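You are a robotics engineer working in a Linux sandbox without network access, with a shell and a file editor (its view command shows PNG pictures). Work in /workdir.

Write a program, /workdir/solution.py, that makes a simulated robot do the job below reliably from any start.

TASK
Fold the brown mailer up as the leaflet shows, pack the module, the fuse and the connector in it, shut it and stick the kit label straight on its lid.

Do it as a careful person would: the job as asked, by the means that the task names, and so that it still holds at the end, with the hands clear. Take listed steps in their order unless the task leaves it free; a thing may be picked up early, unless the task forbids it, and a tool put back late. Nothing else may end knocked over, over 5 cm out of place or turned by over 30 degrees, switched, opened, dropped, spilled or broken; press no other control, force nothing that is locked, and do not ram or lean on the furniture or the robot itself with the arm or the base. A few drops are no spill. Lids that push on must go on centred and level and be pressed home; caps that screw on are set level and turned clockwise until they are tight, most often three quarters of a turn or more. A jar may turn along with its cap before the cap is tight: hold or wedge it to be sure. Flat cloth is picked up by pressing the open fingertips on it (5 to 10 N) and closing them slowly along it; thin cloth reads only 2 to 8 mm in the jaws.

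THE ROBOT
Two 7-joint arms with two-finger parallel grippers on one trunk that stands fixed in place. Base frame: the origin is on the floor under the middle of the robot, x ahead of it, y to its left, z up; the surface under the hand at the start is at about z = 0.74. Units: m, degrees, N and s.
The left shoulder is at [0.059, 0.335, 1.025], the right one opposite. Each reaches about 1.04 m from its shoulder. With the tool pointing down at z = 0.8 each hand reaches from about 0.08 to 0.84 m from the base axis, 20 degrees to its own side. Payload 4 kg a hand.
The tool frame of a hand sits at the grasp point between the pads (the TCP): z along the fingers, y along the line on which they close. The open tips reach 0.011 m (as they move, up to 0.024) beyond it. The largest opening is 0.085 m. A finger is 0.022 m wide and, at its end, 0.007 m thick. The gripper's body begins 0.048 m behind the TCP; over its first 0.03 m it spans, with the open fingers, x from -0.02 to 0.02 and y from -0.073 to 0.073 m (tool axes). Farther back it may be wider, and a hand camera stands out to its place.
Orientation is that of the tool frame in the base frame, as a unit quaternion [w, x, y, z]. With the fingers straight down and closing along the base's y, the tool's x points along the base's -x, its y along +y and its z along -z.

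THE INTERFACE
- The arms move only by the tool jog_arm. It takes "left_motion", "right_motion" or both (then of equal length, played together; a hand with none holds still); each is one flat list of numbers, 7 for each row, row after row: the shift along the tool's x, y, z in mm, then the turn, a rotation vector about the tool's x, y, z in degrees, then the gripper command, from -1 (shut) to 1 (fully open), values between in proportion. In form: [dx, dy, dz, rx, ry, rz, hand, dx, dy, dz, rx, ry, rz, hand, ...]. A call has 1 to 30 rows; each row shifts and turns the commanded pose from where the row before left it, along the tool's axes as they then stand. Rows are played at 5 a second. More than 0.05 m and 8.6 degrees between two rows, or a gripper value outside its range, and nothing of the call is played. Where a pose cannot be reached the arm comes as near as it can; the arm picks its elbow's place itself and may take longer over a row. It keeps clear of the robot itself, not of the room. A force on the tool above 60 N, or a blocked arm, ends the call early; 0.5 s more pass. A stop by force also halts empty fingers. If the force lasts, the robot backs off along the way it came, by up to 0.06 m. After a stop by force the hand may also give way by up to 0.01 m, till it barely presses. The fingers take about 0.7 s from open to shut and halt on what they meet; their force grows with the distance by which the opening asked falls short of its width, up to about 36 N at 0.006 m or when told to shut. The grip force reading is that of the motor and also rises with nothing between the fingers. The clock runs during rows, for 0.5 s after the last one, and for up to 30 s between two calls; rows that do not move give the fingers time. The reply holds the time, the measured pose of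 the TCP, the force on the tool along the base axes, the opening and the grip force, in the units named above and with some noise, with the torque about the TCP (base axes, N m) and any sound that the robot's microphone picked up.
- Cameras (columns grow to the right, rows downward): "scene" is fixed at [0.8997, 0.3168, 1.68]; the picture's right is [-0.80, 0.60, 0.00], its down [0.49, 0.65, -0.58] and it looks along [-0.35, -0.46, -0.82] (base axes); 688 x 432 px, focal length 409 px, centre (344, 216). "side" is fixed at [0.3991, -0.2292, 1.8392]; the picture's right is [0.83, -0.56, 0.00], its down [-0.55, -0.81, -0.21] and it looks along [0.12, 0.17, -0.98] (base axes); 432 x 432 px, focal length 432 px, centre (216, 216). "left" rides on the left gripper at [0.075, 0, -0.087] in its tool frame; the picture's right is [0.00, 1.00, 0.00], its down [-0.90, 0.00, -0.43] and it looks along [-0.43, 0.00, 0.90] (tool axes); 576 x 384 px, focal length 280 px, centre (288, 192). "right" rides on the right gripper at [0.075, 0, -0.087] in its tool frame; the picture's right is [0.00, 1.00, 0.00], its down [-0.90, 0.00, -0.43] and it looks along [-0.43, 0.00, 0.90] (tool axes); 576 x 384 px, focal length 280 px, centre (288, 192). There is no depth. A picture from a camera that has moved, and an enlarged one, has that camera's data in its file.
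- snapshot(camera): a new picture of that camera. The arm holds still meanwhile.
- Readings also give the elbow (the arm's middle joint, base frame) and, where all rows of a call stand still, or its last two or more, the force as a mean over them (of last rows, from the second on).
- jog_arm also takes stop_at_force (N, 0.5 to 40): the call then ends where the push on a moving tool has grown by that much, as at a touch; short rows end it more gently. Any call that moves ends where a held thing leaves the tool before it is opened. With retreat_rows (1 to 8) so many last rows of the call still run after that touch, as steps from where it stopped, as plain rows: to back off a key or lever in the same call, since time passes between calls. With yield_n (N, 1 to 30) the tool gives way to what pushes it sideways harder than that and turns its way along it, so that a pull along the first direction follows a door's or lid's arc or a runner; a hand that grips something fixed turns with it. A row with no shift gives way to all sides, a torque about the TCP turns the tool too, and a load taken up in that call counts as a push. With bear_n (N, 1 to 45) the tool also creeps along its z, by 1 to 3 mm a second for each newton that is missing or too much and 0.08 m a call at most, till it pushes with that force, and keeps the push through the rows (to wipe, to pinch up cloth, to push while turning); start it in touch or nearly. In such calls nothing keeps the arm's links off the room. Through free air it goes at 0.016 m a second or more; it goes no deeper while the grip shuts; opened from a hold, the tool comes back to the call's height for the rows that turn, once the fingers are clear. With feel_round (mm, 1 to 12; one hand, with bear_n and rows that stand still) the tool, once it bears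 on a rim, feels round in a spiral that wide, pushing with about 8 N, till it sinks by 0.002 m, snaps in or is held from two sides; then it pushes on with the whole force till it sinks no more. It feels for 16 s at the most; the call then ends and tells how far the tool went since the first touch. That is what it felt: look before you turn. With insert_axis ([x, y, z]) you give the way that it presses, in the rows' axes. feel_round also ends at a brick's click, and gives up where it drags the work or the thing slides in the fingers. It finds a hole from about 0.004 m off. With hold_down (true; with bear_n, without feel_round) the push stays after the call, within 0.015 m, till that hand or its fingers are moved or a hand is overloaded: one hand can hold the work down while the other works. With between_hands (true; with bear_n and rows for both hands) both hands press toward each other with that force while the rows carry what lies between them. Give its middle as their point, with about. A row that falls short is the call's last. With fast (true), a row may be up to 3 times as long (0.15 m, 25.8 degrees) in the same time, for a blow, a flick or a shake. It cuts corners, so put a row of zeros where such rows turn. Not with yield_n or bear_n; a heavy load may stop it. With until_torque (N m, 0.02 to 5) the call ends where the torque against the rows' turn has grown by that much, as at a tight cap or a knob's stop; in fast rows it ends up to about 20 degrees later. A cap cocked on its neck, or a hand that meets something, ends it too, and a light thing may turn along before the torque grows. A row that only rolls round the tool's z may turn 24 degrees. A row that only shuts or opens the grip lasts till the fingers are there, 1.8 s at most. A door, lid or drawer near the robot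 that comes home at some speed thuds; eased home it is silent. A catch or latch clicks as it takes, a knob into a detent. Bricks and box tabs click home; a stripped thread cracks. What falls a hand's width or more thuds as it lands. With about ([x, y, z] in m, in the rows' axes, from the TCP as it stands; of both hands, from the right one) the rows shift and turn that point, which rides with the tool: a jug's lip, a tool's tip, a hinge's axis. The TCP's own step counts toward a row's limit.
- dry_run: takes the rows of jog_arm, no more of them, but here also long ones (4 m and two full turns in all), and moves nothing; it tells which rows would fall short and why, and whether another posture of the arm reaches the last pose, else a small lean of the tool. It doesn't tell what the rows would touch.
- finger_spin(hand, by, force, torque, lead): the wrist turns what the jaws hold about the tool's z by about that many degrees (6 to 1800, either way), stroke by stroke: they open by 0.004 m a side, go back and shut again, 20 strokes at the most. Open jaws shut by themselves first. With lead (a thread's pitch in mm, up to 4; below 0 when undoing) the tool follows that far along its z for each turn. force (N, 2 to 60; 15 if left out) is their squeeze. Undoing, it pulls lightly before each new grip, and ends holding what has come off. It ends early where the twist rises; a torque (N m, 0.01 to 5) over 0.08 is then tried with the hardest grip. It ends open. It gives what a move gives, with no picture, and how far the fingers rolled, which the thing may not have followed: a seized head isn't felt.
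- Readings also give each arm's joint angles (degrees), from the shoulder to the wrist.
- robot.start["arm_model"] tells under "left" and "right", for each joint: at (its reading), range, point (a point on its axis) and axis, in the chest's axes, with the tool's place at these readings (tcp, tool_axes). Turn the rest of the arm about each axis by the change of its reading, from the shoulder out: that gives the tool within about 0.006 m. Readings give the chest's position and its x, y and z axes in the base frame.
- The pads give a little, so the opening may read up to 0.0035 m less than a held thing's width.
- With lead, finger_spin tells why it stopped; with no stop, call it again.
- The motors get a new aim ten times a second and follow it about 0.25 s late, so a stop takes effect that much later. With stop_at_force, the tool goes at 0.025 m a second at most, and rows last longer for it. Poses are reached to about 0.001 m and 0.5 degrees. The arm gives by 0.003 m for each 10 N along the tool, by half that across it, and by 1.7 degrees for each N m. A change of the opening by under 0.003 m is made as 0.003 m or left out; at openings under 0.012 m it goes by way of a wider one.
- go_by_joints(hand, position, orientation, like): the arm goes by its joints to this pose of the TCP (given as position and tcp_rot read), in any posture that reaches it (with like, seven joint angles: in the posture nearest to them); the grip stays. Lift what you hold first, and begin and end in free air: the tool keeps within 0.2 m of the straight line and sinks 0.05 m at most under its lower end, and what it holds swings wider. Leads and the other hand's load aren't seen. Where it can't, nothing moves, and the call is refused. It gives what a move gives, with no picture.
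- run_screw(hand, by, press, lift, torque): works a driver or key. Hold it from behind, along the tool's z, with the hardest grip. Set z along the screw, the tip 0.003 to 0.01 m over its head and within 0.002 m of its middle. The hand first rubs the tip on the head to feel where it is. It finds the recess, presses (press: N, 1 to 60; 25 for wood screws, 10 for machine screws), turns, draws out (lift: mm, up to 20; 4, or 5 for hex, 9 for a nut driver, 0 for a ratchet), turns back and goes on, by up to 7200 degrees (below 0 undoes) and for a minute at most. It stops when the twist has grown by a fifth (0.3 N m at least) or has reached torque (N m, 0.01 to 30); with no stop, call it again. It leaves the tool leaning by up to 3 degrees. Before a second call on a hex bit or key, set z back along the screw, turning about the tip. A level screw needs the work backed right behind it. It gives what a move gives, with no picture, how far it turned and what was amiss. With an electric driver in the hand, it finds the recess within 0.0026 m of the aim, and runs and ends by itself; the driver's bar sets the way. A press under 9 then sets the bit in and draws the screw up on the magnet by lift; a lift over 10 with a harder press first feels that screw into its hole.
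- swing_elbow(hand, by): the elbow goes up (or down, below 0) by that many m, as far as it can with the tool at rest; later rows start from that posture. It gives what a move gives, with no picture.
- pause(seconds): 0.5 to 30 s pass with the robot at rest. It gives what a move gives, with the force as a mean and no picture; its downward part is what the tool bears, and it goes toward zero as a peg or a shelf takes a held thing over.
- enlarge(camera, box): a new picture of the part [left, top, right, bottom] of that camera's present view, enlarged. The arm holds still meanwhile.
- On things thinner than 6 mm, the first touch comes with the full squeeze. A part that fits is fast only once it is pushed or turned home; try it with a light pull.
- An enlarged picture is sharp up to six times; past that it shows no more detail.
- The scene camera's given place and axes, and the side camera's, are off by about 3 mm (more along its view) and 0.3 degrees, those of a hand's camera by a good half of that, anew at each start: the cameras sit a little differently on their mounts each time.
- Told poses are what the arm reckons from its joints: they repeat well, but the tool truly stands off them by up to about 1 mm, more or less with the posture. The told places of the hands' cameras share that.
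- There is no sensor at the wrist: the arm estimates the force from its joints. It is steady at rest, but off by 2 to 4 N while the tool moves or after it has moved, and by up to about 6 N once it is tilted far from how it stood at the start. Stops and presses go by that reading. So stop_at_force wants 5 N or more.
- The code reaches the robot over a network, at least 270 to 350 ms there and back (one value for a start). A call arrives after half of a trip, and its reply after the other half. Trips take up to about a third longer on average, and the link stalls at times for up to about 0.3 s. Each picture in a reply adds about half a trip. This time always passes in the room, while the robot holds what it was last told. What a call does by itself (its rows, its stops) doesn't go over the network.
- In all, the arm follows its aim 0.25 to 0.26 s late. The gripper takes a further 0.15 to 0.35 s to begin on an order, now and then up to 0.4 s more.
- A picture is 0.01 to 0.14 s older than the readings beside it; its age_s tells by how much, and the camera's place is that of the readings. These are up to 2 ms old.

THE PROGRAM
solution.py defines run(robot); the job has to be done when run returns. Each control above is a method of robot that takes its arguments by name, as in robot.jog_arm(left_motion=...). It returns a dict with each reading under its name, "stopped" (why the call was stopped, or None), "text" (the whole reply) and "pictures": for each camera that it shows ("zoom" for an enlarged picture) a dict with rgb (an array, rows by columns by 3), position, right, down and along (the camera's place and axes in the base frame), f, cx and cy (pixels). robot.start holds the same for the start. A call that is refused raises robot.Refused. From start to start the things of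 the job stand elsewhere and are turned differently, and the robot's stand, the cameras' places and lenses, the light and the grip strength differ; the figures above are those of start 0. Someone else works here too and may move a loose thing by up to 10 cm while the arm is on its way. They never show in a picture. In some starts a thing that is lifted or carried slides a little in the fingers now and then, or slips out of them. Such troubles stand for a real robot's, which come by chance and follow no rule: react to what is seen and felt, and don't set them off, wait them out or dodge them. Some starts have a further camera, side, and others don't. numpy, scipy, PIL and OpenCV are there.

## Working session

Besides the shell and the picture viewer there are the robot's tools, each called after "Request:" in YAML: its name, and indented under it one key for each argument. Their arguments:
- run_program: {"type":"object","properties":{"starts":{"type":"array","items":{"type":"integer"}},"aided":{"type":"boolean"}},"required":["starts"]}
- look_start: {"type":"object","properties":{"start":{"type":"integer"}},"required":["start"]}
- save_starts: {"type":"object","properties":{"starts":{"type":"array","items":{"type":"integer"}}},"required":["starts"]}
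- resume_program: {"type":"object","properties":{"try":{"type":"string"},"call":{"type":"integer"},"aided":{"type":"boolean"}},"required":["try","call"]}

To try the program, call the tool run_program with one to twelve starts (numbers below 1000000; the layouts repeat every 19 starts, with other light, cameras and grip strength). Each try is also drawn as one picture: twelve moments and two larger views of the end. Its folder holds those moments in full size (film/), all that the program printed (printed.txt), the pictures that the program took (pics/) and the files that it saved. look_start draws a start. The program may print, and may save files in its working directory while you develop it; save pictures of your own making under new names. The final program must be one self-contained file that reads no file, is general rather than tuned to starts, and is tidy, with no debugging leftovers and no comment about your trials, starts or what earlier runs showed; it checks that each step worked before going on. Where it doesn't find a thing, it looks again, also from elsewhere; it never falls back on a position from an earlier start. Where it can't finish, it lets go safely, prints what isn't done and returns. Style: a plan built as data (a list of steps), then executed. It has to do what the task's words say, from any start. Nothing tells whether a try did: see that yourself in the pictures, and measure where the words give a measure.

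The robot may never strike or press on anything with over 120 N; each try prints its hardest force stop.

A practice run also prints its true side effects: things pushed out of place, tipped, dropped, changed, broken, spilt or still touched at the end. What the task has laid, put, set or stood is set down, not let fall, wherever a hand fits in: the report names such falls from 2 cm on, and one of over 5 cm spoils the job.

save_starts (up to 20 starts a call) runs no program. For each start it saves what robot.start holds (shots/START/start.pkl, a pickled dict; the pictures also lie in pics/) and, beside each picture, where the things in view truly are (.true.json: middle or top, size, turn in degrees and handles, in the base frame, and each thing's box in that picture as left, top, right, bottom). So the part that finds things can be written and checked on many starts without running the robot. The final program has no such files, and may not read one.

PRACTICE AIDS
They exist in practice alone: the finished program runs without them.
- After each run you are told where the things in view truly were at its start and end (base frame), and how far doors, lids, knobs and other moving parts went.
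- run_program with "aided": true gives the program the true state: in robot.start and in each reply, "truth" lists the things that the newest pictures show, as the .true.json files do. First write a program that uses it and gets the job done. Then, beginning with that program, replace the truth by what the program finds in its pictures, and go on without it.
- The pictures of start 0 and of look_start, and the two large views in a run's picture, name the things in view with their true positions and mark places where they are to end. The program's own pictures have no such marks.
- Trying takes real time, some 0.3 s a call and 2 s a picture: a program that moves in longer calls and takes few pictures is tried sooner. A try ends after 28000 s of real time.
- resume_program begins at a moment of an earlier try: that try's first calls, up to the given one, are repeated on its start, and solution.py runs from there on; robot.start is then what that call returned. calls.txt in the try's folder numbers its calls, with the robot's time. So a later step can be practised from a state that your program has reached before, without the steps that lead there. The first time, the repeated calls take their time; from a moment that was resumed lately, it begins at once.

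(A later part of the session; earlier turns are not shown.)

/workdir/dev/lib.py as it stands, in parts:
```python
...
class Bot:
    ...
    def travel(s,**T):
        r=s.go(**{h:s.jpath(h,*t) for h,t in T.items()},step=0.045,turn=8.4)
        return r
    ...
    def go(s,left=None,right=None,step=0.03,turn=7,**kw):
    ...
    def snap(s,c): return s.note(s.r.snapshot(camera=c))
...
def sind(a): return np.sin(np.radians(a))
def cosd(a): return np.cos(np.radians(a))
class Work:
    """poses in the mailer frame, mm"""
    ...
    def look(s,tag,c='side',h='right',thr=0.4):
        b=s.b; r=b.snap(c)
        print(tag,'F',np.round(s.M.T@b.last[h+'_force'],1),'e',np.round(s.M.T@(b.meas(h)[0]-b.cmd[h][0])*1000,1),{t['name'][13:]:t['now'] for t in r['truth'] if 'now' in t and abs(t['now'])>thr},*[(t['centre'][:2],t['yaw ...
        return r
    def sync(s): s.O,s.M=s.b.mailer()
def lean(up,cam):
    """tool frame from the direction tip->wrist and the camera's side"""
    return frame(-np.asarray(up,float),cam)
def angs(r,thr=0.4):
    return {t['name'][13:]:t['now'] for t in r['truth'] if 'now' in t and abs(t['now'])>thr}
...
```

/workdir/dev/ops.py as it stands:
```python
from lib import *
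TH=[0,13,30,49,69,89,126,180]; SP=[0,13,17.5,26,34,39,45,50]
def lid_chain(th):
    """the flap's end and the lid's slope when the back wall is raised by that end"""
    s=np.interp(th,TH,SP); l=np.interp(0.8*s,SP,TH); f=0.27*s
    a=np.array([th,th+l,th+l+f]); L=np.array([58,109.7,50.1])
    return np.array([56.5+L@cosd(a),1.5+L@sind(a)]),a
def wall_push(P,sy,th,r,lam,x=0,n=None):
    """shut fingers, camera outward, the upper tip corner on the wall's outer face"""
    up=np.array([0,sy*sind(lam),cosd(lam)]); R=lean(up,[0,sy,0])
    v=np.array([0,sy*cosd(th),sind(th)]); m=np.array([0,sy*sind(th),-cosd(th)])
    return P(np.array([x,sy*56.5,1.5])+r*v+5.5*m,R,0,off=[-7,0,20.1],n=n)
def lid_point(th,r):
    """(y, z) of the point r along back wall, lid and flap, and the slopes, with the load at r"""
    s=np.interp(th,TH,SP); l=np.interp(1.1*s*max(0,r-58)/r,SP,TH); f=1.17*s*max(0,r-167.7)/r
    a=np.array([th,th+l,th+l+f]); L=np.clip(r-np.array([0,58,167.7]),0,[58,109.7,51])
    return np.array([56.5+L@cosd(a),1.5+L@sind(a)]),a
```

Request:
resume_program:
  try: "runs/022_start12"
  call: 13
  aided: true

```text
start 12: the program ran to its end; ended at 71 s after 18 calls; force stops 0; side effects: bx box is still touched; picture: runs/023_start12/film.png
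truly, at the start (base frame, m): brown mailer middle [0.342, 0.019, 0.741], turned -81.0 degrees; module middle [0.39, 0.364, 0.749], turned -174.0 degrees; brown mailer inside top [0.346, 0.02, 0.743], turned -81.0 degrees; fuse middle [0.551, 0.325, 0.75], turned 159.0 degrees; connector middle [0.47, 0.302, 0.751], turned -73.0 degrees; kit label middle [0.293, -0.362, 0.815], turned -51.0 degrees; brown mailer right outer wall middle [0.361, -0.099, 0.741], turned to -0.0 degrees (shut 90.0, open 0.0); brown mailer right back ear middle [0.443, -0.078, 0.741], turned to 0.0 degrees (shut 90.0, open 0.0); brown mailer back wall middle [0.427, 0.033, 0.741], turned to -0.0 degrees (shut 90.0, open 0.0); brown mailer right wall top middle [0.366, -0.131, 0.741], turned to 0.0 degrees (shut 90.0, open 0.0); brown mailer right front ear middle [0.277, -0.105, 0.741], turned to -0.0 degrees (shut 90.0, open 0.0); brown mailer front wall middle [0.258, 0.006, 0.741], turned to 0.0 degrees (shut 90.0, open 0.0); brown mailer right inner wall middle [0.371, -0.162, 0.741], turned to 0.0 degrees (shut 90.0, open 0.0); masking tape middle [0.797, 0.385, 0.752], turned -82.0 degrees; brown mailer right lid wing middle [0.526, -0.053, 0.741], turned to 0.0 degrees (shut 90.0, open 0.0); brown mailer lid middle [0.509, 0.046, 0.741], turned to -0.0 degrees (shut 90.0, open 0.0)
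truly, at the end (base frame, m): brown mailer middle [0.418, 0.08, 0.741], turned -179.0 degrees; module middle [0.39, 0.364, 0.749], turned -174.0 degrees; brown mailer inside top [0.418, 0.076, 0.743], turned -179.0 degrees; fuse middle [0.551, 0.325, 0.75], turned 159.0 degrees; connector middle [0.47, 0.302, 0.751], turned -73.0 degrees; kit label middle [0.293, -0.362, 0.815], turned -51.0 degrees; brown mailer front wall middle [0.416, 0.165, 0.741], turned to 0.1 degrees (shut 90.0, open 0.0); brown mailer right front ear middle [0.303, 0.161, 0.742], turned to 0.0 degrees (shut 90.0, open 0.0); brown mailer left front ear middle [0.528, 0.166, 0.742], turned to 0.0 degrees (shut 90.0, open 0.0); brown mailer right outer wall middle [0.298, 0.077, 0.742], turned to 0.0 degrees (shut 90.0, open 0.0); brown mailer left outer wall middle [0.538, 0.082, 0.742], turned to 0.0 degrees (shut 90.0, open 0.0); brown mailer back wall middle [0.419, -0.006, 0.741], turned to -0.0 degrees (shut 90.0, open 0.0); brown mailer right wall top middle [0.265, 0.076, 0.742], turned to 0.1 degrees (shut 90.0, open 0.0); brown mailer left wall top middle [0.57, 0.083, 0.742], turned to 0.1 degrees (shut 90.0, open 0.0); brown mailer right back ear middle [0.307, -0.007, 0.742], turned to 0.1 degrees (shut 90.0, open 0.0); brown mailer left back ear middle [0.532, -0.002, 0.742], turned to 0.0 degrees (shut 90.0, open 0.0)
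truly, parts that move: brown mailer right outer wall turns from 90 (shut) to 0 (open) degrees: -0 at the start, -0 to -0 on the way, 0 at the end; brown mailer right back ear turns from 90 (shut) to 0 (open) degrees: 0 at the start, 0 to 0.1 on the way, 0.1 at the end; brown mailer back wall turns from 90 (shut) to 0 (open) degrees: -0 at the start, -0 to 1.9 on the way, -0 at the end; brown mailer right wall top turns from 90 (shut) to 0 (open) degrees: 0 at the start, 0 to 0.1 on the way, 0.1 at the end; brown mailer right front ear turns from 90 (shut) to 0 (open) degrees: -0 at the start, -0 to -0 on the way, 0 at the end; brown mailer front wall turns from 90 (shut) to 0 (open) degrees: 0 at the start, 0 to 0.1 on the way, 0.1 at the end; brown mailer right inner wall turns from 90 (shut) to 0 (open) degrees: 0 at the start, 0 to 0 on the way, 0 at the end; brown mailer right lid wing turns from 90 (shut) to 0 (open) degrees: 0 at the start, 0 to 0.1 on the way, 0 at the end
edge F [ 2.4 -0.6  5. ] e [ 3.  -0.1  1.2] {} ([0.417, 0.08], -179.0, 0)
2 F [1.2 0.3 0.6] e [2.1 0.3 0.7] {'lid': 1.1, 'back wall': 1.9} ([0.417, 0.08], -179.0, 0)
SHORT right hand out of reach, approached as far as the arm can row 4 (row 4: joint 4 at its end (1 is at the shoulder); short by 0.003 m and 5.0 degrees)
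5 F [-1.8  0.8  0.2] e [0. 0. 0.] {} ([0.418, 0.08], -179.0, 0)
SHORT right hand out of reach, approached as far as the arm can row 1 (row 1: joint 4 at its end (1 is at the shoulder); short by 0.004 m and 5.0 degrees)
12 F [-0.7  0.6  0.7] e [0. 0. 0.] {} ([0.418, 0.08], -179.0, 0)
SHORT right hand out of reach, approached as far as the arm can row 1 (row 1: joint 4 at its end (1 is at the shoulder); short by 0.017 m and 5.0 degrees)
22 F [-1.6  1.4  1.1] e [0. 0. 0.] {} ([0.418, 0.08], -179.0, 0)
32 F [-1.2  2.   0.2] e [-0.7 -0.4 -0.3] {} ([0.418, 0.08], -179.0, 0)
SHORT right hand out of reach, approached as far as the arm can row 3 (row 3: joint 4, 5 at its end (1 is at the shoulder); short by 0.007 m and 0.0 degrees)
free F [-0.5  1.5 -0.7] e [0. 0. 0.] {} ([0.418, 0.08], -179.0, 0)
```

```bash
cd /workdir; cat > solution.py <<'EOF'
import sys; sys.path.insert(0,'/workdir/dev')
from ops import *
def run(robot):
    b=Bot(robot)
    w=Work(b); P=w.pose
    Rr=lambda t:lean([0,sind(t),cosd(t)],[-1,0,0])
    G=lambda y,z,t=5,n=None:P([0,y,z],Rr(t),85,[0,1,0],n)
    def kick(th,pre):
        (y,z),a=lid_point(th,217.8); d=np.interp(th,[0,3,7,25,32],[0,0,22,22,15]); t=np.interp(th,[0,0.7,3.5],[5,5,45])
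        z=z-np.interp(th,[0,1.5],[2.5,1.5])
        return G(y-pre*np.interp(th,[0,2,4],[1,1,0])-d*sind(t),z-d*cosd(t),t)
    for pre,top in((0.5,7),(3.5,7),(2,32)):
        b.go(right=[G(283,10),G(281,-1,n=3),G(274.3-pre,-1,n=4)]); w.look(f'edge {pre}')
        a0=0
        for a1 in(2,4,7,15,24,32):
            if a1>top: break
            b.go(right=[kick(a,pre) for a in np.linspace(a0,a1,5)[1:]]); w.look(a1); a0=a1
        b.go(right=[kick(a,0) for a in np.linspace(a0,7,8)[1:]]+[G(295,25,30)]); w.look('free')
    b.snap('scene')
    b.go(right=[G(300,150,10)])
EOF
```

```text
(no output)
```

Request:
resume_program:
  try: "runs/022_start12"
  call: 13
  aided: true

```text
start 12: the program ran to its end; ended at 98 s after 38 calls; force stops 0; side effects: bx box is still touched; picture: runs/024_start12/film.png
truly, at the start (base frame, m): brown mailer middle [0.342, 0.019, 0.741], turned -81.0 degrees; module middle [0.39, 0.364, 0.749], turned -174.0 degrees; brown mailer inside top [0.346, 0.02, 0.743], turned -81.0 degrees; fuse middle [0.551, 0.325, 0.75], turned 159.0 degrees; connector middle [0.47, 0.302, 0.751], turned -73.0 degrees; kit label middle [0.293, -0.362, 0.815], turned -51.0 degrees; brown mailer right outer wall middle [0.361, -0.099, 0.741], turned to -0.0 degrees (shut 90.0, open 0.0); brown mailer right back ear middle [0.443, -0.078, 0.741], turned to 0.0 degrees (shut 90.0, open 0.0); brown mailer back wall middle [0.427, 0.033, 0.741], turned to -0.0 degrees (shut 90.0, open 0.0); brown mailer right wall top middle [0.366, -0.131, 0.741], turned to 0.0 degrees (shut 90.0, open 0.0); brown mailer right front ear middle [0.277, -0.105, 0.741], turned to -0.0 degrees (shut 90.0, open 0.0); brown mailer front wall middle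 [0.258, 0.006, 0.741], turned to 0.0 degrees (shut 90.0, open 0.0); brown mailer right inner wall middle [0.371, -0.162, 0.741], turned to 0.0 degrees (shut 90.0, open 0.0); masking tape middle [0.797, 0.385, 0.752], turned -82.0 degrees; brown mailer right lid wing middle [0.526, -0.053, 0.741], turned to 0.0 degrees (shut 90.0, open 0.0); brown mailer lid middle [0.509, 0.046, 0.741], turned to -0.0 degrees (shut 90.0, open 0.0)
truly, at the end (base frame, m): brown mailer middle [0.418, 0.082, 0.741], turned -178.0 degrees; module middle [0.39, 0.364, 0.749], turned -174.0 degrees; brown mailer inside top [0.419, 0.078, 0.743], turned -178.0 degrees; fuse middle [0.551, 0.325, 0.75], turned 159.0 degrees; connector middle [0.47, 0.302, 0.751], turned -73.0 degrees; kit label middle [0.293, -0.362, 0.815], turned -51.0 degrees; brown mailer front wall middle [0.416, 0.168, 0.742], turned to 0.1 degrees (shut 90.0, open 0.0); brown mailer right front ear middle [0.304, 0.163, 0.742], turned to 0.0 degrees (shut 90.0, open 0.0); brown mailer left front ear middle [0.528, 0.17, 0.742], turned to 0.0 degrees (shut 90.0, open 0.0); brown mailer right outer wall middle [0.299, 0.079, 0.742], turned to 0.0 degrees (shut 90.0, open 0.0); brown mailer left outer wall middle [0.538, 0.086, 0.742], turned to 0.0 degrees (shut 90.0, open 0.0); brown mailer back wall middle [0.421, -0.003, 0.742], turned to -0.0 degrees (shut 90.0, open 0.0); brown mailer right wall top middle [0.266, 0.078, 0.742], turned to 0.1 degrees (shut 90.0, open 0.0); brown mailer left wall top middle [0.571, 0.087, 0.742], turned to 0.1 degrees (shut 90.0, open 0.0); brown mailer tuck flap middle [0.426, -0.167, 0.743], turned to 1.0 degrees (shut 90.0, open 0.0); brown mailer right back ear middle [0.309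, -0.005, 0.742], turned to 0.1 degrees (shut 90.0, open 0.0)
truly, parts that move: brown mailer right outer wall turns from 90 (shut) to 0 (open) degrees: -0 at the start, -0 to -0 on the way, 0 at the end; brown mailer right back ear turns from 90 (shut) to 0 (open) degrees: 0 at the start, 0 to 0.1 on the way, 0.1 at the end; brown mailer back wall turns from 90 (shut) to 0 (open) degrees: -0 at the start, -0 to 2.6 on the way, -0 at the end; brown mailer right wall top turns from 90 (shut) to 0 (open) degrees: 0 at the start, 0 to 0.1 on the way, 0.1 at the end; brown mailer right front ear turns from 90 (shut) to 0 (open) degrees: -0 at the start, -0 to -0 on the way, 0 at the end; brown mailer front wall turns from 90 (shut) to 0 (open) degrees: 0 at the start, 0 to 0.1 on the way, 0.1 at the end; brown mailer right inner wall turns from 90 (shut) to 0 (open) degrees: 0 at the start, 0 to 0 on the way, 0 at the end; brown mailer right lid wing turns from 90 (shut) to 0 (open) degrees: 0 at the start, 0 to 0.1 on the way, 0 at the end
edge 0.5 F [-1.1  4.4  6.4] e [0.5 3.  1.2] {} ([0.417, 0.08], -179.0, 0)
2 F [-1.2  4.6  1. ] e [0.8 1.7 0.4] {'lid': 1.8, 'back wall': 1.7} ([0.417, 0.08], -179.0, 0)
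4 F [ 0.1 10.4  1.6] e [ 0.4  4.7 -0.5] {'lid': 3.7, 'back wall': 2.6} ([0.417, 0.08], -179.0, 0)
7 F [-1.3 24.1  4. ] e [-2.5 13.7  0.6] {'tuck flap': 11.8, 'lid': 6.2} ([0.418, 0.083], -179.0, 0)
free F [-1.6  0.9  0.3] e [ 0.9  0.1 -0.2] {'tuck flap': 0.9} ([0.418, 0.083], -179.0, 0)
edge 3.5 F [-3.   4.1  7. ] e [0.4 2.3 1.8] {'tuck flap': 0.9} ([0.418, 0.083], -179.0, 0)
2 F [-1.3  5.1  0.4] e [0.7 1.7 0.1] {'tuck flap': 0.9, 'lid': 1.9, 'back wall': 1.7} ([0.418, 0.083], -179.0, 0)
4 F [-0.2  6.   1.4] e [0.6 2.9 0.1] {'tuck flap': 0.9, 'lid': 2.9, 'back wall': 2.4} ([0.418, 0.083], -179.0, 0)
7 F [-0.8 23.   4.2] e [-1.3 13.6 -0.8] {'tuck flap': 13.0, 'lid': 4.9} ([0.418, 0.083], -178.0, 0)
free F [-2.   2.   1.1] e [0.2 0.3 0.1] {'tuck flap': 1.1} ([0.418, 0.083], -178.0, 0)
edge 2 F [-1.8  3.5  4.8] e [-0.2  2.9  1.5] {'tuck flap': 1.1} ([0.418, 0.083], -178.0, 0)
2 F [-2.3  2.1  1.5] e [-0.   1.2 -0. ] {'tuck flap': 1.1} ([0.418, 0.083], -178.0, 0)
4 F [-2.3  2.2  0. ] e [ 0.3  0.9 -0.6] {'tuck flap': 1.1} ([0.418, 0.083], -178.0, 0)
7 F [-2.4  4.1  0. ] e [ 1.   0.6 -1.1] {'tuck flap': 1.1} ([0.418, 0.083], -178.0, 0)
15 F [-3.8  2.4  0.3] e [0.9 0.8 0.2] {'tuck flap': 1.1} ([0.418, 0.083], -178.0, 0)
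24 F [-2.1  2.1  2. ] e [ 0.3  0.8 -0.7] {'tuck flap': 1.1} ([0.418, 0.083], -178.0, 0)
32 F [-2.3  2.6  0.5] e [-0.4  0.6 -1.1] {} ([0.418, 0.083], -178.0, 0)
free F [-1.6  1.2  0.4] e [ 0.1  1.2 -0.9] {'tuck flap': 1.1} ([0.418, 0.083], -178.0, 0)
```

```bash
cd /workdir; cat >> dev/ops.py <<'EOF'
def kick_back(b,w,top=33,sx=-1,stops=()):
    P=w.pose
    G=lambda x,y,z,t=5,n=None:P([sx*x,y,z],lean([sx*sind(t),0,cosd(t)],[0,1,0]),50,[sx,0,0],n)
    b.travel(right=G(83,238,120))
    b.go(right=[G(83,238,10),G(81,238,-0.5,n=3),G(74.7-4,238,-0.5,n=4)]); w.look('edge')
    def kick(th):
        (y,z),a=lid_point(th,181.5)
        return G(74.7-4,y,z-np.interp(th,[0,1,20],[2,1.5,3]))
    a0=0
    for a1 in tuple(stops)+(top,):
        b.go(right=[kick(a) for a in np.arange(a0,a1+.1,1.5)[1:]]); w.look(a1); a0=a1
    b.go(right=[kick(a) for a in np.linspace(top,13,8)[1:]]+[G(85,232,45,5,3),G(90,232,130)]); w.look('free')
def raise_back(b,w,rest=14,top=135,stops=()):
    P=w.pose
    def edge(th,e,lam,drop=0):
        s=np.interp(th,TH,SP); k=np.clip((th-rest)/(33-rest),0,1); l=1+k*min(0.8*s,14); f=k*0.27*s
        a=np.array([th,th+l,th+l+f]); L=np.array([58,109.7,50.1]); y,z=56.5+L@cosd(a)+1.5*sind(a[2]),1.5+L@sind(a)-1.5*cosd(a[2])
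        return P([0,y+drop,z],lean([0,sind(lam),cosd(lam)],[0,1,0]),0,off=[-11,0,24.1-e])
    b.go(right=[(lambda p:(p[0]+[0,0,0.1],)+p[1:])(edge(rest,30,20,15)),edge(rest,30,20,15),edge(rest,30,20,3)]); w.look('under')
    b.go(right=[edge(*t) for t in((rest+2,29,24),(rest+5,27,34),(rest+8,25,44),(rest+11,23,52),(rest+14,21,60),(34,19,62),(38,17,62))]); w.look('up')
    def tip(th,r,lam):
        (y,z),a=lid_point(th,r); ph=a[0] if r<=58 else a[1] if r<167.7 else a[2]
        return P([0,y+5.5*sind(ph),z-5.5*cosd(ph)],lean([0,sind(lam),cosd(lam)],[0,1,0]),0,off=[-7,0,20.1])
    for t in((40,195,62),(42,160,60),(48,120,56),(58,85,50),(70,60,45),(80,48,42),(100,48,42),(120,48,50),(top,48,55)):
        if t[0]>100: seq=[tip(a,48,t[2]) for a in np.linspace(last,t[0],4)[1:]]
        else: seq=[tip(*t)]
        b.go(right=seq,step=0.012); w.look(t); last=t[0]
    b.snap('scene')
    b.go(right=[tip(a,48,45) for a in np.linspace(top,70,8)[1:]]); w.look('free')
EOF
cat > solution.py <<'EOF'
import sys; sys.path.insert(0,'/workdir/dev')
from ops import *
def run(robot):
    b=Bot(robot)
    w=Work(b); P=w.pose
    kick_back(b,w,stops=(6,18)); w.sync()
    raise_back(b,w)
EOF
```

```text
(no output)
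```

Request:
resume_program:
  try: "runs/022_start12"
  call: 13
  aided: true

```text
start 12: the program ran to its end; ended at 95 s after 36 calls; force stops 0; side effects: bx box is still touched; picture: runs/025_start12/film.png
truly, at the start (base frame, m): brown mailer middle [0.342, 0.019, 0.741], turned -81.0 degrees; module middle [0.39, 0.364, 0.749], turned -174.0 degrees; brown mailer inside top [0.346, 0.02, 0.743], turned -81.0 degrees; fuse middle [0.551, 0.325, 0.75], turned 159.0 degrees; connector middle [0.47, 0.302, 0.751], turned -73.0 degrees; kit label middle [0.293, -0.362, 0.815], turned -51.0 degrees; brown mailer right outer wall middle [0.361, -0.099, 0.741], turned to -0.0 degrees (shut 90.0, open 0.0); brown mailer right back ear middle [0.443, -0.078, 0.741], turned to 0.0 degrees (shut 90.0, open 0.0); brown mailer back wall middle [0.427, 0.033, 0.741], turned to -0.0 degrees (shut 90.0, open 0.0); brown mailer right wall top middle [0.366, -0.131, 0.741], turned to 0.0 degrees (shut 90.0, open 0.0); brown mailer right front ear middle [0.277, -0.105, 0.741], turned to -0.0 degrees (shut 90.0, open 0.0); brown mailer front wall middle [0.258, 0.006, 0.741], turned to 0.0 degrees (shut 90.0, open 0.0); brown mailer right inner wall middle [0.371, -0.162, 0.741], turned to 0.0 degrees (shut 90.0, open 0.0); masking tape middle [0.797, 0.385, 0.752], turned -82.0 degrees; brown mailer right lid wing middle [0.526, -0.053, 0.741], turned to 0.0 degrees (shut 90.0, open 0.0); brown mailer lid middle [0.509, 0.046, 0.741], turned to -0.0 degrees (shut 90.0, open 0.0)
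truly, at the end (base frame, m): brown mailer middle [0.417, 0.079, 0.741], turned -180.0 degrees; module middle [0.39, 0.364, 0.749], turned -174.0 degrees; brown mailer inside top [0.417, 0.075, 0.743], turned -180.0 degrees; fuse middle [0.551, 0.325, 0.75], turned 159.0 degrees; connector middle [0.47, 0.302, 0.751], turned -73.0 degrees; kit label middle [0.293, -0.362, 0.815], turned -51.0 degrees; brown mailer front wall middle [0.416, 0.165, 0.742], turned to 0.1 degrees (shut 90.0, open 0.0); brown mailer back wall middle [0.417, -0.006, 0.742], turned to 0.2 degrees (shut 90.0, open 0.0); brown mailer lid middle [0.417, -0.09, 0.742], turned to -0.3 degrees (shut 90.0, open 0.0); brown mailer right front ear middle [0.304, 0.163, 0.742], turned to 0.0 degrees (shut 90.0, open 0.0); brown mailer left front ear middle [0.529, 0.164, 0.742], turned to 0.0 degrees (shut 90.0, open 0.0); brown mailer right back ear middle [0.305, -0.005, 0.742], turned to 0.1 degrees (shut 90.0, open 0.0); brown mailer left back ear middle [0.529, -0.004, 0.742], turned to 0.0 degrees (shut 90.0, open 0.0); brown mailer right outer wall middle [0.297, 0.079, 0.742], turned to 0.0 degrees (shut 90.0, open 0.0); brown mailer left outer wall middle [0.537, 0.08, 0.742], turned to 0.0 degrees (shut 90.0, open 0.0); brown mailer right lid wing middle [0.316, -0.091, 0.742], turned to 0.0 degrees (shut 90.0, open 0.0)
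truly, parts that move: brown mailer right outer wall turns from 90 (shut) to 0 (open) degrees: -0 at the start, -0 to -0 on the way, 0 at the end; brown mailer right back ear turns from 90 (shut) to 0 (open) degrees: 0 at the start, 0 to 0.1 on the way, 0.1 at the end; brown mailer back wall turns from 90 (shut) to 0 (open) degrees: -0 at the start, -0 to 5.9 on the way, 0.2 at the end; brown mailer right wall top turns from 90 (shut) to 0 (open) degrees: 0 at the start, 0 to 0.1 on the way, 0.1 at the end; brown mailer right front ear turns from 90 (shut) to 0 (open) degrees: -0 at the start, -0 to -0 on the way, 0 at the end; brown mailer front wall turns from 90 (shut) to 0 (open) degrees: 0 at the start, 0 to 0.1 on the way, 0.1 at the end; brown mailer right inner wall turns from 90 (shut) to 0 (open) degrees: 0 at the start, 0 to 0 on the way, 0 at the end; brown mailer right lid wing turns from 90 (shut) to 0 (open) degrees: 0 at the start, 0 to 0.1 on the way, 0 at the end
edge F [-7.3  2.6  3.1] e [-1.5  1.   0.9] {} ([0.417, 0.08], -179.0, 0)
6 F [-4.2  2.2  0.8] e [-0.3  1.3 -0.2] {'tuck flap': -0.8, 'lid': 4.3, 'back wall': 5.9} ([0.417, 0.08], -180.0, 0)
18 F [-1.2  0.9  1.6] e [ 0.8 -0.1  0.2] {} ([0.416, 0.079], -180.0, 0)
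33 F [-1.2  1.4  0.9] e [ 0.7  0.3 -0.2] {} ([0.416, 0.079], -180.0, 0)
free F [-2.2  0.8 -0.1] e [ 0.8 -0.1 -0.4] {} ([0.416, 0.079], -180.0, 0)
under F [-1.7  2.   0.6] e [ 1.  -0.5 -0.7] {} ([0.416, 0.079], -180.0, 0)
up F [-1.7  2.5  0.8] e [ 0.7 -0.2 -0.5] {} ([0.416, 0.079], -180.0, 0)
(40, 195, 62) F [-2.7  2.7  0.8] e [ 0.9  0.1 -0.5] {} ([0.416, 0.079], -180.0, 0)
(42, 160, 60) F [-2.2  2.6  0.3] e [ 0.2  0.2 -0.6] {} ([0.416, 0.079], -180.0, 0)
(48, 120, 56) F [-2.8  1.6  0.9] e [ 1.  -0.5 -0.3] {} ([0.416, 0.079], -180.0, 0)
(58, 85, 50) F [-2.1  2.9  0.3] e [ 0.5 -0.  -0.5] {} ([0.416, 0.079], -180.0, 0)
(70, 60, 45) F [-2.7  2.6  1. ] e [-0.1  0.   0.2] {} ([0.417, 0.079], -180.0, 0)
(80, 48, 42) F [-2.8  3.   0.7] e [-0.2 -0.2  0.6] {} ([0.417, 0.079], -180.0, 0)
(100, 48, 42) F [-3.   2.4  0.4] e [-0.1 -0.  -0.1] {} ([0.417, 0.079], -180.0, 0)
(120, 48, 50) F [-2.6  2.5  0.5] e [0.2 0.  0. ] {} ([0.417, 0.079], -180.0, 0)
(135, 48, 55) F [-2.5  2.9  0.8] e [-0.2  0.6  0.1] {} ([0.417, 0.079], -180.0, 0)
free F [-2.4  1.7  1.1] e [0.2 0.3 0.5] {} ([0.417, 0.079], -180.0, 0)
```

```bash
cd /workdir; python3 - <<'EOF'
s=open('dev/ops.py').read()
s=s.replace("""return G(74.7-4,y,z-np.interp(th,[0,1,20],[2,1.5,3]))""","""return G(74.7-5-9*th/top,y,z-np.interp(th,[0,1,20],[2,1.5,3]),np.interp(th,[0,12],[5,15]))""")
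s=s.replace("G(74.7-4,238,-0.5,n=4)]); w.look('edge')","G(74.7-5,238,-0.5,n=3)])")
s=s.replace("""[G(85,232,45,5,3),G(90,232,130)]""","""[G(85,232,45,10,3),G(90,232,130)]""")
open('dev/ops.py','w').write(s)
EOF
cat > solution.py <<'EOF'
import sys; sys.path.insert(0,'/workdir/dev')
from ops import *
def run(robot):
    b=Bot(robot)
    w=Work(b); P=w.pose
    kick_back(b,w); w.sync()
    raise_back(b,w)
EOF
```

```text
(no output)
```

Request:
resume_program:
  try: "runs/022_start12"
  call: 13
  aided: true

```text
start 12: the program ran to its end; ended at 90 s after 31 calls; force stops 0; side effects: bx box is still touched; picture: runs/026_start12/film.png
truly, at the start (base frame, m): brown mailer middle [0.342, 0.019, 0.741], turned -81.0 degrees; module middle [0.39, 0.364, 0.749], turned -174.0 degrees; brown mailer inside top [0.346, 0.02, 0.743], turned -81.0 degrees; fuse middle [0.551, 0.325, 0.75], turned 159.0 degrees; connector middle [0.47, 0.302, 0.751], turned -73.0 degrees; kit label middle [0.293, -0.362, 0.815], turned -51.0 degrees; brown mailer right outer wall middle [0.361, -0.099, 0.741], turned to -0.0 degrees (shut 90.0, open 0.0); brown mailer right back ear middle [0.443, -0.078, 0.741], turned to 0.0 degrees (shut 90.0, open 0.0); brown mailer back wall middle [0.427, 0.033, 0.741], turned to -0.0 degrees (shut 90.0, open 0.0); brown mailer right wall top middle [0.366, -0.131, 0.741], turned to 0.0 degrees (shut 90.0, open 0.0); brown mailer right front ear middle [0.277, -0.105, 0.741], turned to -0.0 degrees (shut 90.0, open 0.0); brown mailer front wall middle [0.258, 0.006, 0.741], turned to 0.0 degrees (shut 90.0, open 0.0); brown mailer right inner wall middle [0.371, -0.162, 0.741], turned to 0.0 degrees (shut 90.0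, open 0.0); masking tape middle [0.797, 0.385, 0.752], turned -82.0 degrees; brown mailer right lid wing middle [0.526, -0.053, 0.741], turned to 0.0 degrees (shut 90.0, open 0.0); brown mailer lid middle [0.509, 0.046, 0.741], turned to -0.0 degrees (shut 90.0, open 0.0)
truly, at the end (base frame, m): brown mailer middle [0.414, 0.078, 0.741], turned 178.0 degrees; module middle [0.39, 0.364, 0.749], turned -174.0 degrees; brown mailer inside top [0.414, 0.074, 0.743], turned 178.0 degrees; fuse middle [0.551, 0.325, 0.75], turned 159.0 degrees; connector middle [0.47, 0.302, 0.751], turned -73.0 degrees; kit label middle [0.293, -0.362, 0.815], turned -51.0 degrees; brown mailer front wall middle [0.417, 0.163, 0.742], turned to 0.3 degrees (shut 90.0, open 0.0); brown mailer back wall middle [0.412, -0.007, 0.746], turned to 8.7 degrees (shut 90.0, open 0.0); brown mailer lid middle [0.41, -0.09, 0.756], turned to -2.3 degrees (shut 90.0, open 0.0); brown mailer right front ear middle [0.304, 0.165, 0.742], turned to 0.0 degrees (shut 90.0, open 0.0); brown mailer left front ear middle [0.529, 0.159, 0.742], turned to 0.0 degrees (shut 90.0, open 0.0); brown mailer right back ear middle [0.3, -0.003, 0.746], turned to 0.1 degrees (shut 90.0, open 0.0); brown mailer left back ear middle [0.524, -0.009, 0.746], turned to 0.0 degrees (shut 90.0, open 0.0); brown mailer right lid wing middle [0.309, -0.089, 0.757], turned to 0.0 degrees (shut 90.0, open 0.0); brown mailer right outer wall middle [0.294, 0.081, 0.742], turned to 0.1 degrees (shut 90.0, open 0.0); brown mailer left lid wing middle [0.51, -0.094, 0.757], turned to 0.0 degrees (shut 90.0, open 0.0)
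truly, parts that move: brown mailer right outer wall turns from 90 (shut) to 0 (open) degrees: -0 at the start, -0 to 0.1 on the way, 0.1 at the end; brown mailer right back ear turns from 90 (shut) to 0 (open) degrees: 0 at the start, 0 to 0.1 on the way, 0.1 at the end; brown mailer back wall turns from 90 (shut) to 0 (open) degrees: -0 at the start, -0 to 36.4 on the way, 8.7 at the end; brown mailer right wall top turns from 90 (shut) to 0 (open) degrees: 0 at the start, 0 to 0.1 on the way, 0.1 at the end; brown mailer right front ear turns from 90 (shut) to 0 (open) degrees: -0 at the start, -0 to -0 on the way, 0 at the end; brown mailer front wall turns from 90 (shut) to 0 (open) degrees: 0 at the start, 0 to 0.3 on the way, 0.3 at the end; brown mailer right inner wall turns from 90 (shut) to 0 (open) degrees: 0 at the start, 0 to 0 on the way, 0 at the end; brown mailer right lid wing turns from 90 (shut) to 0 (open) degrees: 0 at the start, 0 to 0.1 on the way, 0 at the end
33 F [-7.5  3.1  0.1] e [-2.   2.4 -0.3] {'lid': 11.6, 'back wall': 36.4} ([0.414, 0.078], 178.0, 0)
free F [-2.5  0.7  1.4] e [ 1.   0.2 -0.7] {'back wall': 9.3} ([0.414, 0.078], 178.0, 0)
under F [-1.2  2.5  1.5] e [ 1.1  0.6 -0.5] {'lid': -2.7, 'back wall': 6.9} ([0.414, 0.078], 178.0, 0)
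up F [-2.4  2.4 -0.3] e [ 1.1  0.1 -0.4] {'back wall': 8.7, 'lid': -2.3} ([0.414, 0.078], 178.0, 0)
(40, 195, 62) F [-2.7  3.   1. ] e [ 1.1  0.1 -0.2] {'back wall': 8.7, 'lid': -2.3} ([0.414, 0.078], 178.0, 0)
(42, 160, 60) F [-2.7  3.   1.1] e [ 1.1  1.2 -1. ] {'lid': -2.3, 'back wall': 8.7} ([0.414, 0.078], 178.0, 0)
(48, 120, 56) F [-3.2  2.6  0.5] e [ 1.1  0.3 -0.7] {'lid': -2.3, 'back wall': 8.7} ([0.414, 0.078], 178.0, 0)
(58, 85, 50) F [-2.3  1.5 -0.2] e [ 1.   0.5 -0.2] {'lid': -2.3, 'back wall': 8.7} ([0.414, 0.078], 178.0, 0)
(70, 60, 45) F [-2.   1.7  1. ] e [0.7 0.1 0. ] {'back wall': 8.7, 'lid': -2.3} ([0.414, 0.078], 178.0, 0)
(80, 48, 42) F [-2.3  2.4  0.5] e [ 0.6  0.1 -0.9] {'back wall': 8.7, 'lid': -2.3} ([0.414, 0.078], 178.0, 0)
(100, 48, 42) F [-2.2  2.2  0.1] e [ 1.1  1.  -0.6] {'back wall': 8.7, 'lid': -2.3} ([0.414, 0.078], 178.0, 0)
(120, 48, 50) F [-2.5  4.   0.2] e [ 0.2  0.6 -0.4] {'back wall': 8.7, 'lid': -2.3} ([0.414, 0.078], 178.0, 0)
(135, 48, 55) F [-3.5  2.8  0.8] e [ 0.7  0.5 -0.4] {'back wall': 8.7, 'lid': -2.3} ([0.414, 0.078], 178.0, 0)
free F [-2.5  1.7 -0.3] e [ 1.1  0.8 -0.5] {'back wall': 8.7, 'lid': -2.3} ([0.414, 0.078], 178.0, 0)
```

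```bash
cd /workdir; python3 - <<'EOF'
s=open('dev/ops.py').read()
s=s.replace("TH=[0,13,30,49,69,89,126,180]; SP=[0,13,17.5,26,34,39,45,50]","TH=[0,14,30,49,69,89,126,180]; SP=[0,14,20,27,34,39,45,50]")
s=s.replace("l=np.interp(1.1*s*max(0,r-58)/r,SP,TH); f=1.17*s*max(0,r-167.7)/r","l=np.interp(0.8*s*max(0,r-58)/r,SP,TH); f=0.9*s*max(0,r-167.7)/r")
s=s.replace("np.arange(a0,a1+.1,1.5)","np.arange(a0,a1+.1,2)")
s=s.replace("""np.linspace(top,13,8)[1:]]+[G(85,232,45,10,3),G(90,232,130)]); w.look('free')""","""np.linspace(top,22,8)[1:]]+[G(80,220,80,10,3),G(90,220,150)]); return angs(w.look('free'))""")
s=s.replace("def raise_back(b,w,rest=14,","def raise_back(b,w,rest=14,l0=0,")
s=s.replace("k=np.clip((th-rest)/(33-rest),0,1); l=1+k*min(0.8*s,14); f=k*0.27*s","l=l0+0.62*min(th-rest,s); f=0.2*min(th-rest,s)")
s=s.replace("(34,19,62),(38,17,62)","(max(rest+16,38),19,62),(max(rest+18,42),17,62)")
s=s.replace("(40,195,62),(42,160,60),(48,120,56)","(45,195,62),(47,160,60),(52,120,56)")
open('dev/ops.py','w').write(s)
EOF
cat > solution.py <<'EOF'
import sys; sys.path.insert(0,'/workdir/dev')
from ops import *
def run(robot):
    b=Bot(robot)
    w=Work(b); P=w.pose
    a=kick_back(b,w,top=46); w.sync()
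    raise_back(b,w,a['back wall'],a.get('lid',-1))
EOF
```

```text
(no output)
```

Request:
resume_program:
  try: "runs/022_start12"
  call: 13
  aided: true

```text
start 12: the program ran to its end; ended at 89 s after 31 calls; force stops 0; side effects: bx box back is still touched; bx box flap is still touched; picture: runs/027_start12/film.png
truly, at the start (base frame, m): brown mailer middle [0.342, 0.019, 0.741], turned -81.0 degrees; module middle [0.39, 0.364, 0.749], turned -174.0 degrees; brown mailer inside top [0.346, 0.02, 0.743], turned -81.0 degrees; fuse middle [0.551, 0.325, 0.75], turned 159.0 degrees; connector middle [0.47, 0.302, 0.751], turned -73.0 degrees; kit label middle [0.293, -0.362, 0.815], turned -51.0 degrees; brown mailer right outer wall middle [0.361, -0.099, 0.741], turned to -0.0 degrees (shut 90.0, open 0.0); brown mailer right back ear middle [0.443, -0.078, 0.741], turned to 0.0 degrees (shut 90.0, open 0.0); brown mailer back wall middle [0.427, 0.033, 0.741], turned to -0.0 degrees (shut 90.0, open 0.0); brown mailer right wall top middle [0.366, -0.131, 0.741], turned to 0.0 degrees (shut 90.0, open 0.0); brown mailer right front ear middle [0.277, -0.105, 0.741], turned to -0.0 degrees (shut 90.0, open 0.0); brown mailer front wall middle [0.258, 0.006, 0.741], turned to 0.0 degrees (shut 90.0, open 0.0); brown mailer right inner wall middle [0.371, -0.162, 0.741], turned to 0.0 degrees (shut 90.0, open 0.0); masking tape middle [0.797, 0.385, 0.752], turned -82.0 degrees; brown mailer right lid wing middle [0.526, -0.053, 0.741], turned to 0.0 degrees (shut 90.0, open 0.0); brown mailer lid middle [0.509, 0.046, 0.741], turned to -0.0 degrees (shut 90.0, open 0.0)
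truly, at the end (base frame, m): brown mailer middle [0.421, 0.185, 0.743], turned 177.0 degrees; module middle [0.39, 0.364, 0.749], turned -174.0 degrees; brown mailer inside top [0.421, 0.181, 0.744], turned 177.0 degrees; fuse middle [0.551, 0.325, 0.75], turned 159.0 degrees; connector middle [0.47, 0.331, 0.751], turned -51.0 degrees; kit label middle [0.293, -0.362, 0.815], turned -51.0 degrees; brown mailer back wall middle [0.417, 0.101, 0.75], turned to 19.0 degrees (shut 90.0, open 0.0); brown mailer tuck flap middle [0.409, -0.034, 0.841], turned to 2.4 degrees (shut 90.0, open 0.0); brown mailer lid middle [0.413, 0.03, 0.792], turned to 19.5 degrees (shut 90.0, open 0.0); brown mailer left lid wing middle [0.513, 0.023, 0.793], turned to 0.0 degrees (shut 90.0, open 0.0); brown mailer right lid wing middle [0.312, 0.034, 0.793], turned to 0.0 degrees (shut 90.0, open 0.0); brown mailer right back ear middle [0.304, 0.109, 0.75], turned to 0.1 degrees (shut 90.0, open 0.0); brown mailer left back ear middle [0.529, 0.096, 0.75], turned to 0.0 degrees (shut 90.0, open 0.0); brown mailer right outer wall middle [0.301, 0.192, 0.743], turned to 0.2 degrees (shut 90.0, open 0.0); brown mailer left outer wall middle [0.541, 0.178, 0.743], turned to 0.2 degrees (shut 90.0, open 0.0); brown mailer front wall middle [0.426, 0.27, 0.745], turned to 0.2 degrees (shut 90.0, open 0.0)
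truly, parts that move: brown mailer right outer wall turns from 90 (shut) to 0 (open) degrees: -0 at the start, -0 to 0.3 on the way, 0.2 at the end; brown mailer right back ear turns from 90 (shut) to 0 (open) degrees: 0 at the start, 0 to 0.1 on the way, 0.1 at the end; brown mailer back wall turns from 90 (shut) to 0 (open) degrees: -0 at the start, -0 to 46.2 on the way, 19 at the end; brown mailer right wall top turns from 90 (shut) to 0 (open) degrees: 0 at the start, 0 to 0.1 on the way, 0.1 at the end; brown mailer right front ear turns from 90 (shut) to 0 (open) degrees: -0 at the start, -0 to -0 on the way, 0 at the end; brown mailer front wall turns from 90 (shut) to 0 (open) degrees: 0 at the start, 0 to 5.9 on the way, 0.2 at the end; brown mailer right inner wall turns from 90 (shut) to 0 (open) degrees: 0 at the start, 0 to 0 on the way, 0 at the end; brown mailer right lid wing turns from 90 (shut) to 0 (open) degrees: 0 at the start, 0 to 0.1 on the way, 0 at the end
46 F [-7.7  2.1  1.7] e [-1.9  2.8 -0.1] {'lid': 12.1, 'back wall': 46.2} ([0.414, 0.078], 178.0, 0)
STOPPED stopped in row 3 (right hand): the held thing left the tool; the commanded pose is now the measured one
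free F [-2.7  0.7  0.6] e [0. 0. 0.] {'back wall': 12.8, 'lid': -1.3} ([0.414, 0.077], 178.0, 0)
under F [-1.9  1.9  1. ] e [ 0.4  0.5 -1. ] {'lid': -1.3, 'back wall': 13.1} ([0.413, 0.077], 178.0, 0)
up F [-1.9  3.4 -0.8] e [ 0.2  0.6 -0.2] {'front wall': 5.9, 'lid': 7.8, 'back wall': 41.3} ([0.414, 0.078], 178.0, 6)
(45, 195, 62) F [-2.3  4.   0.5] e [-0.2  0.7  0.3] {'tuck flap': 0.5, 'front wall': 5.4, 'lid': 8.3, 'back wall': 42.7} ([0.414, 0.078], 178.0, 6)
(47, 160, 60) F [-3.2  3.6  1.1] e [-0.1  1.5 -0.4] {'tuck flap': 0.5, 'front wall': 1.0, 'lid': 9.3, 'back wall': 44.8} ([0.414, 0.092], 178.0, 0)
(52, 120, 56) F [-2.8  3.2  0.6] e [ 0.3  0.5 -0.2] {'tuck flap': 0.5, 'back wall': 34.6, 'lid': 5.2, 'front wall': 0.5} ([0.415, 0.144], 179.0, 0)
(58, 85, 50) F [-1.9  3.1  0.5] e [ 0.8 -0.2 -0.3] {'tuck flap': 1.7, 'lid': 5.3, 'back wall': 34.3, 'front wall': 0.5} ([0.415, 0.145], 178.0, 0)
(70, 60, 45) F [-2.7  3.1  0.4] e [-0.7  0.1 -0.2] {'lid': 6.0, 'back wall': 36.4, 'tuck flap': 1.8, 'front wall': 0.5} ([0.415, 0.145], 178.0, 0)
(80, 48, 42) F [-1.8  3.5  2.3] e [-0.   0.8  0.8] {'lid': 6.5, 'back wall': 36.0, 'tuck flap': 1.4, 'front wall': 0.5} ([0.416, 0.157], 178.0, 0)
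(100, 48, 42) F [-2.9  6.3  4.3] e [-0.6  2.1  0.9] {'lid': 7.8, 'back wall': 36.0, 'tuck flap': 1.3} ([0.417, 0.171], 178.0, 0)
(120, 48, 50) F [-2.2 14.7  9.5] e [-2.   5.1  3.8] {'lid': 18.5, 'back wall': 25.6, 'tuck flap': -2.6} ([0.419, 0.178], 178.0, 0)
(135, 48, 55) F [-2.8 16.9  7. ] e [-1.7  7.7  1.9] {'lid': 22.7, 'back wall': 18.1, 'tuck flap': -1.2, 'left outer wall': 0.5} ([0.421, 0.189], 177.0, 0)
free F [-1.8  1.3 -0.1] e [-0.1  0.3  0.5] {'back wall': 19.0, 'tuck flap': 2.4, 'lid': 19.5} ([0.421, 0.185], 177.0, 2)
```

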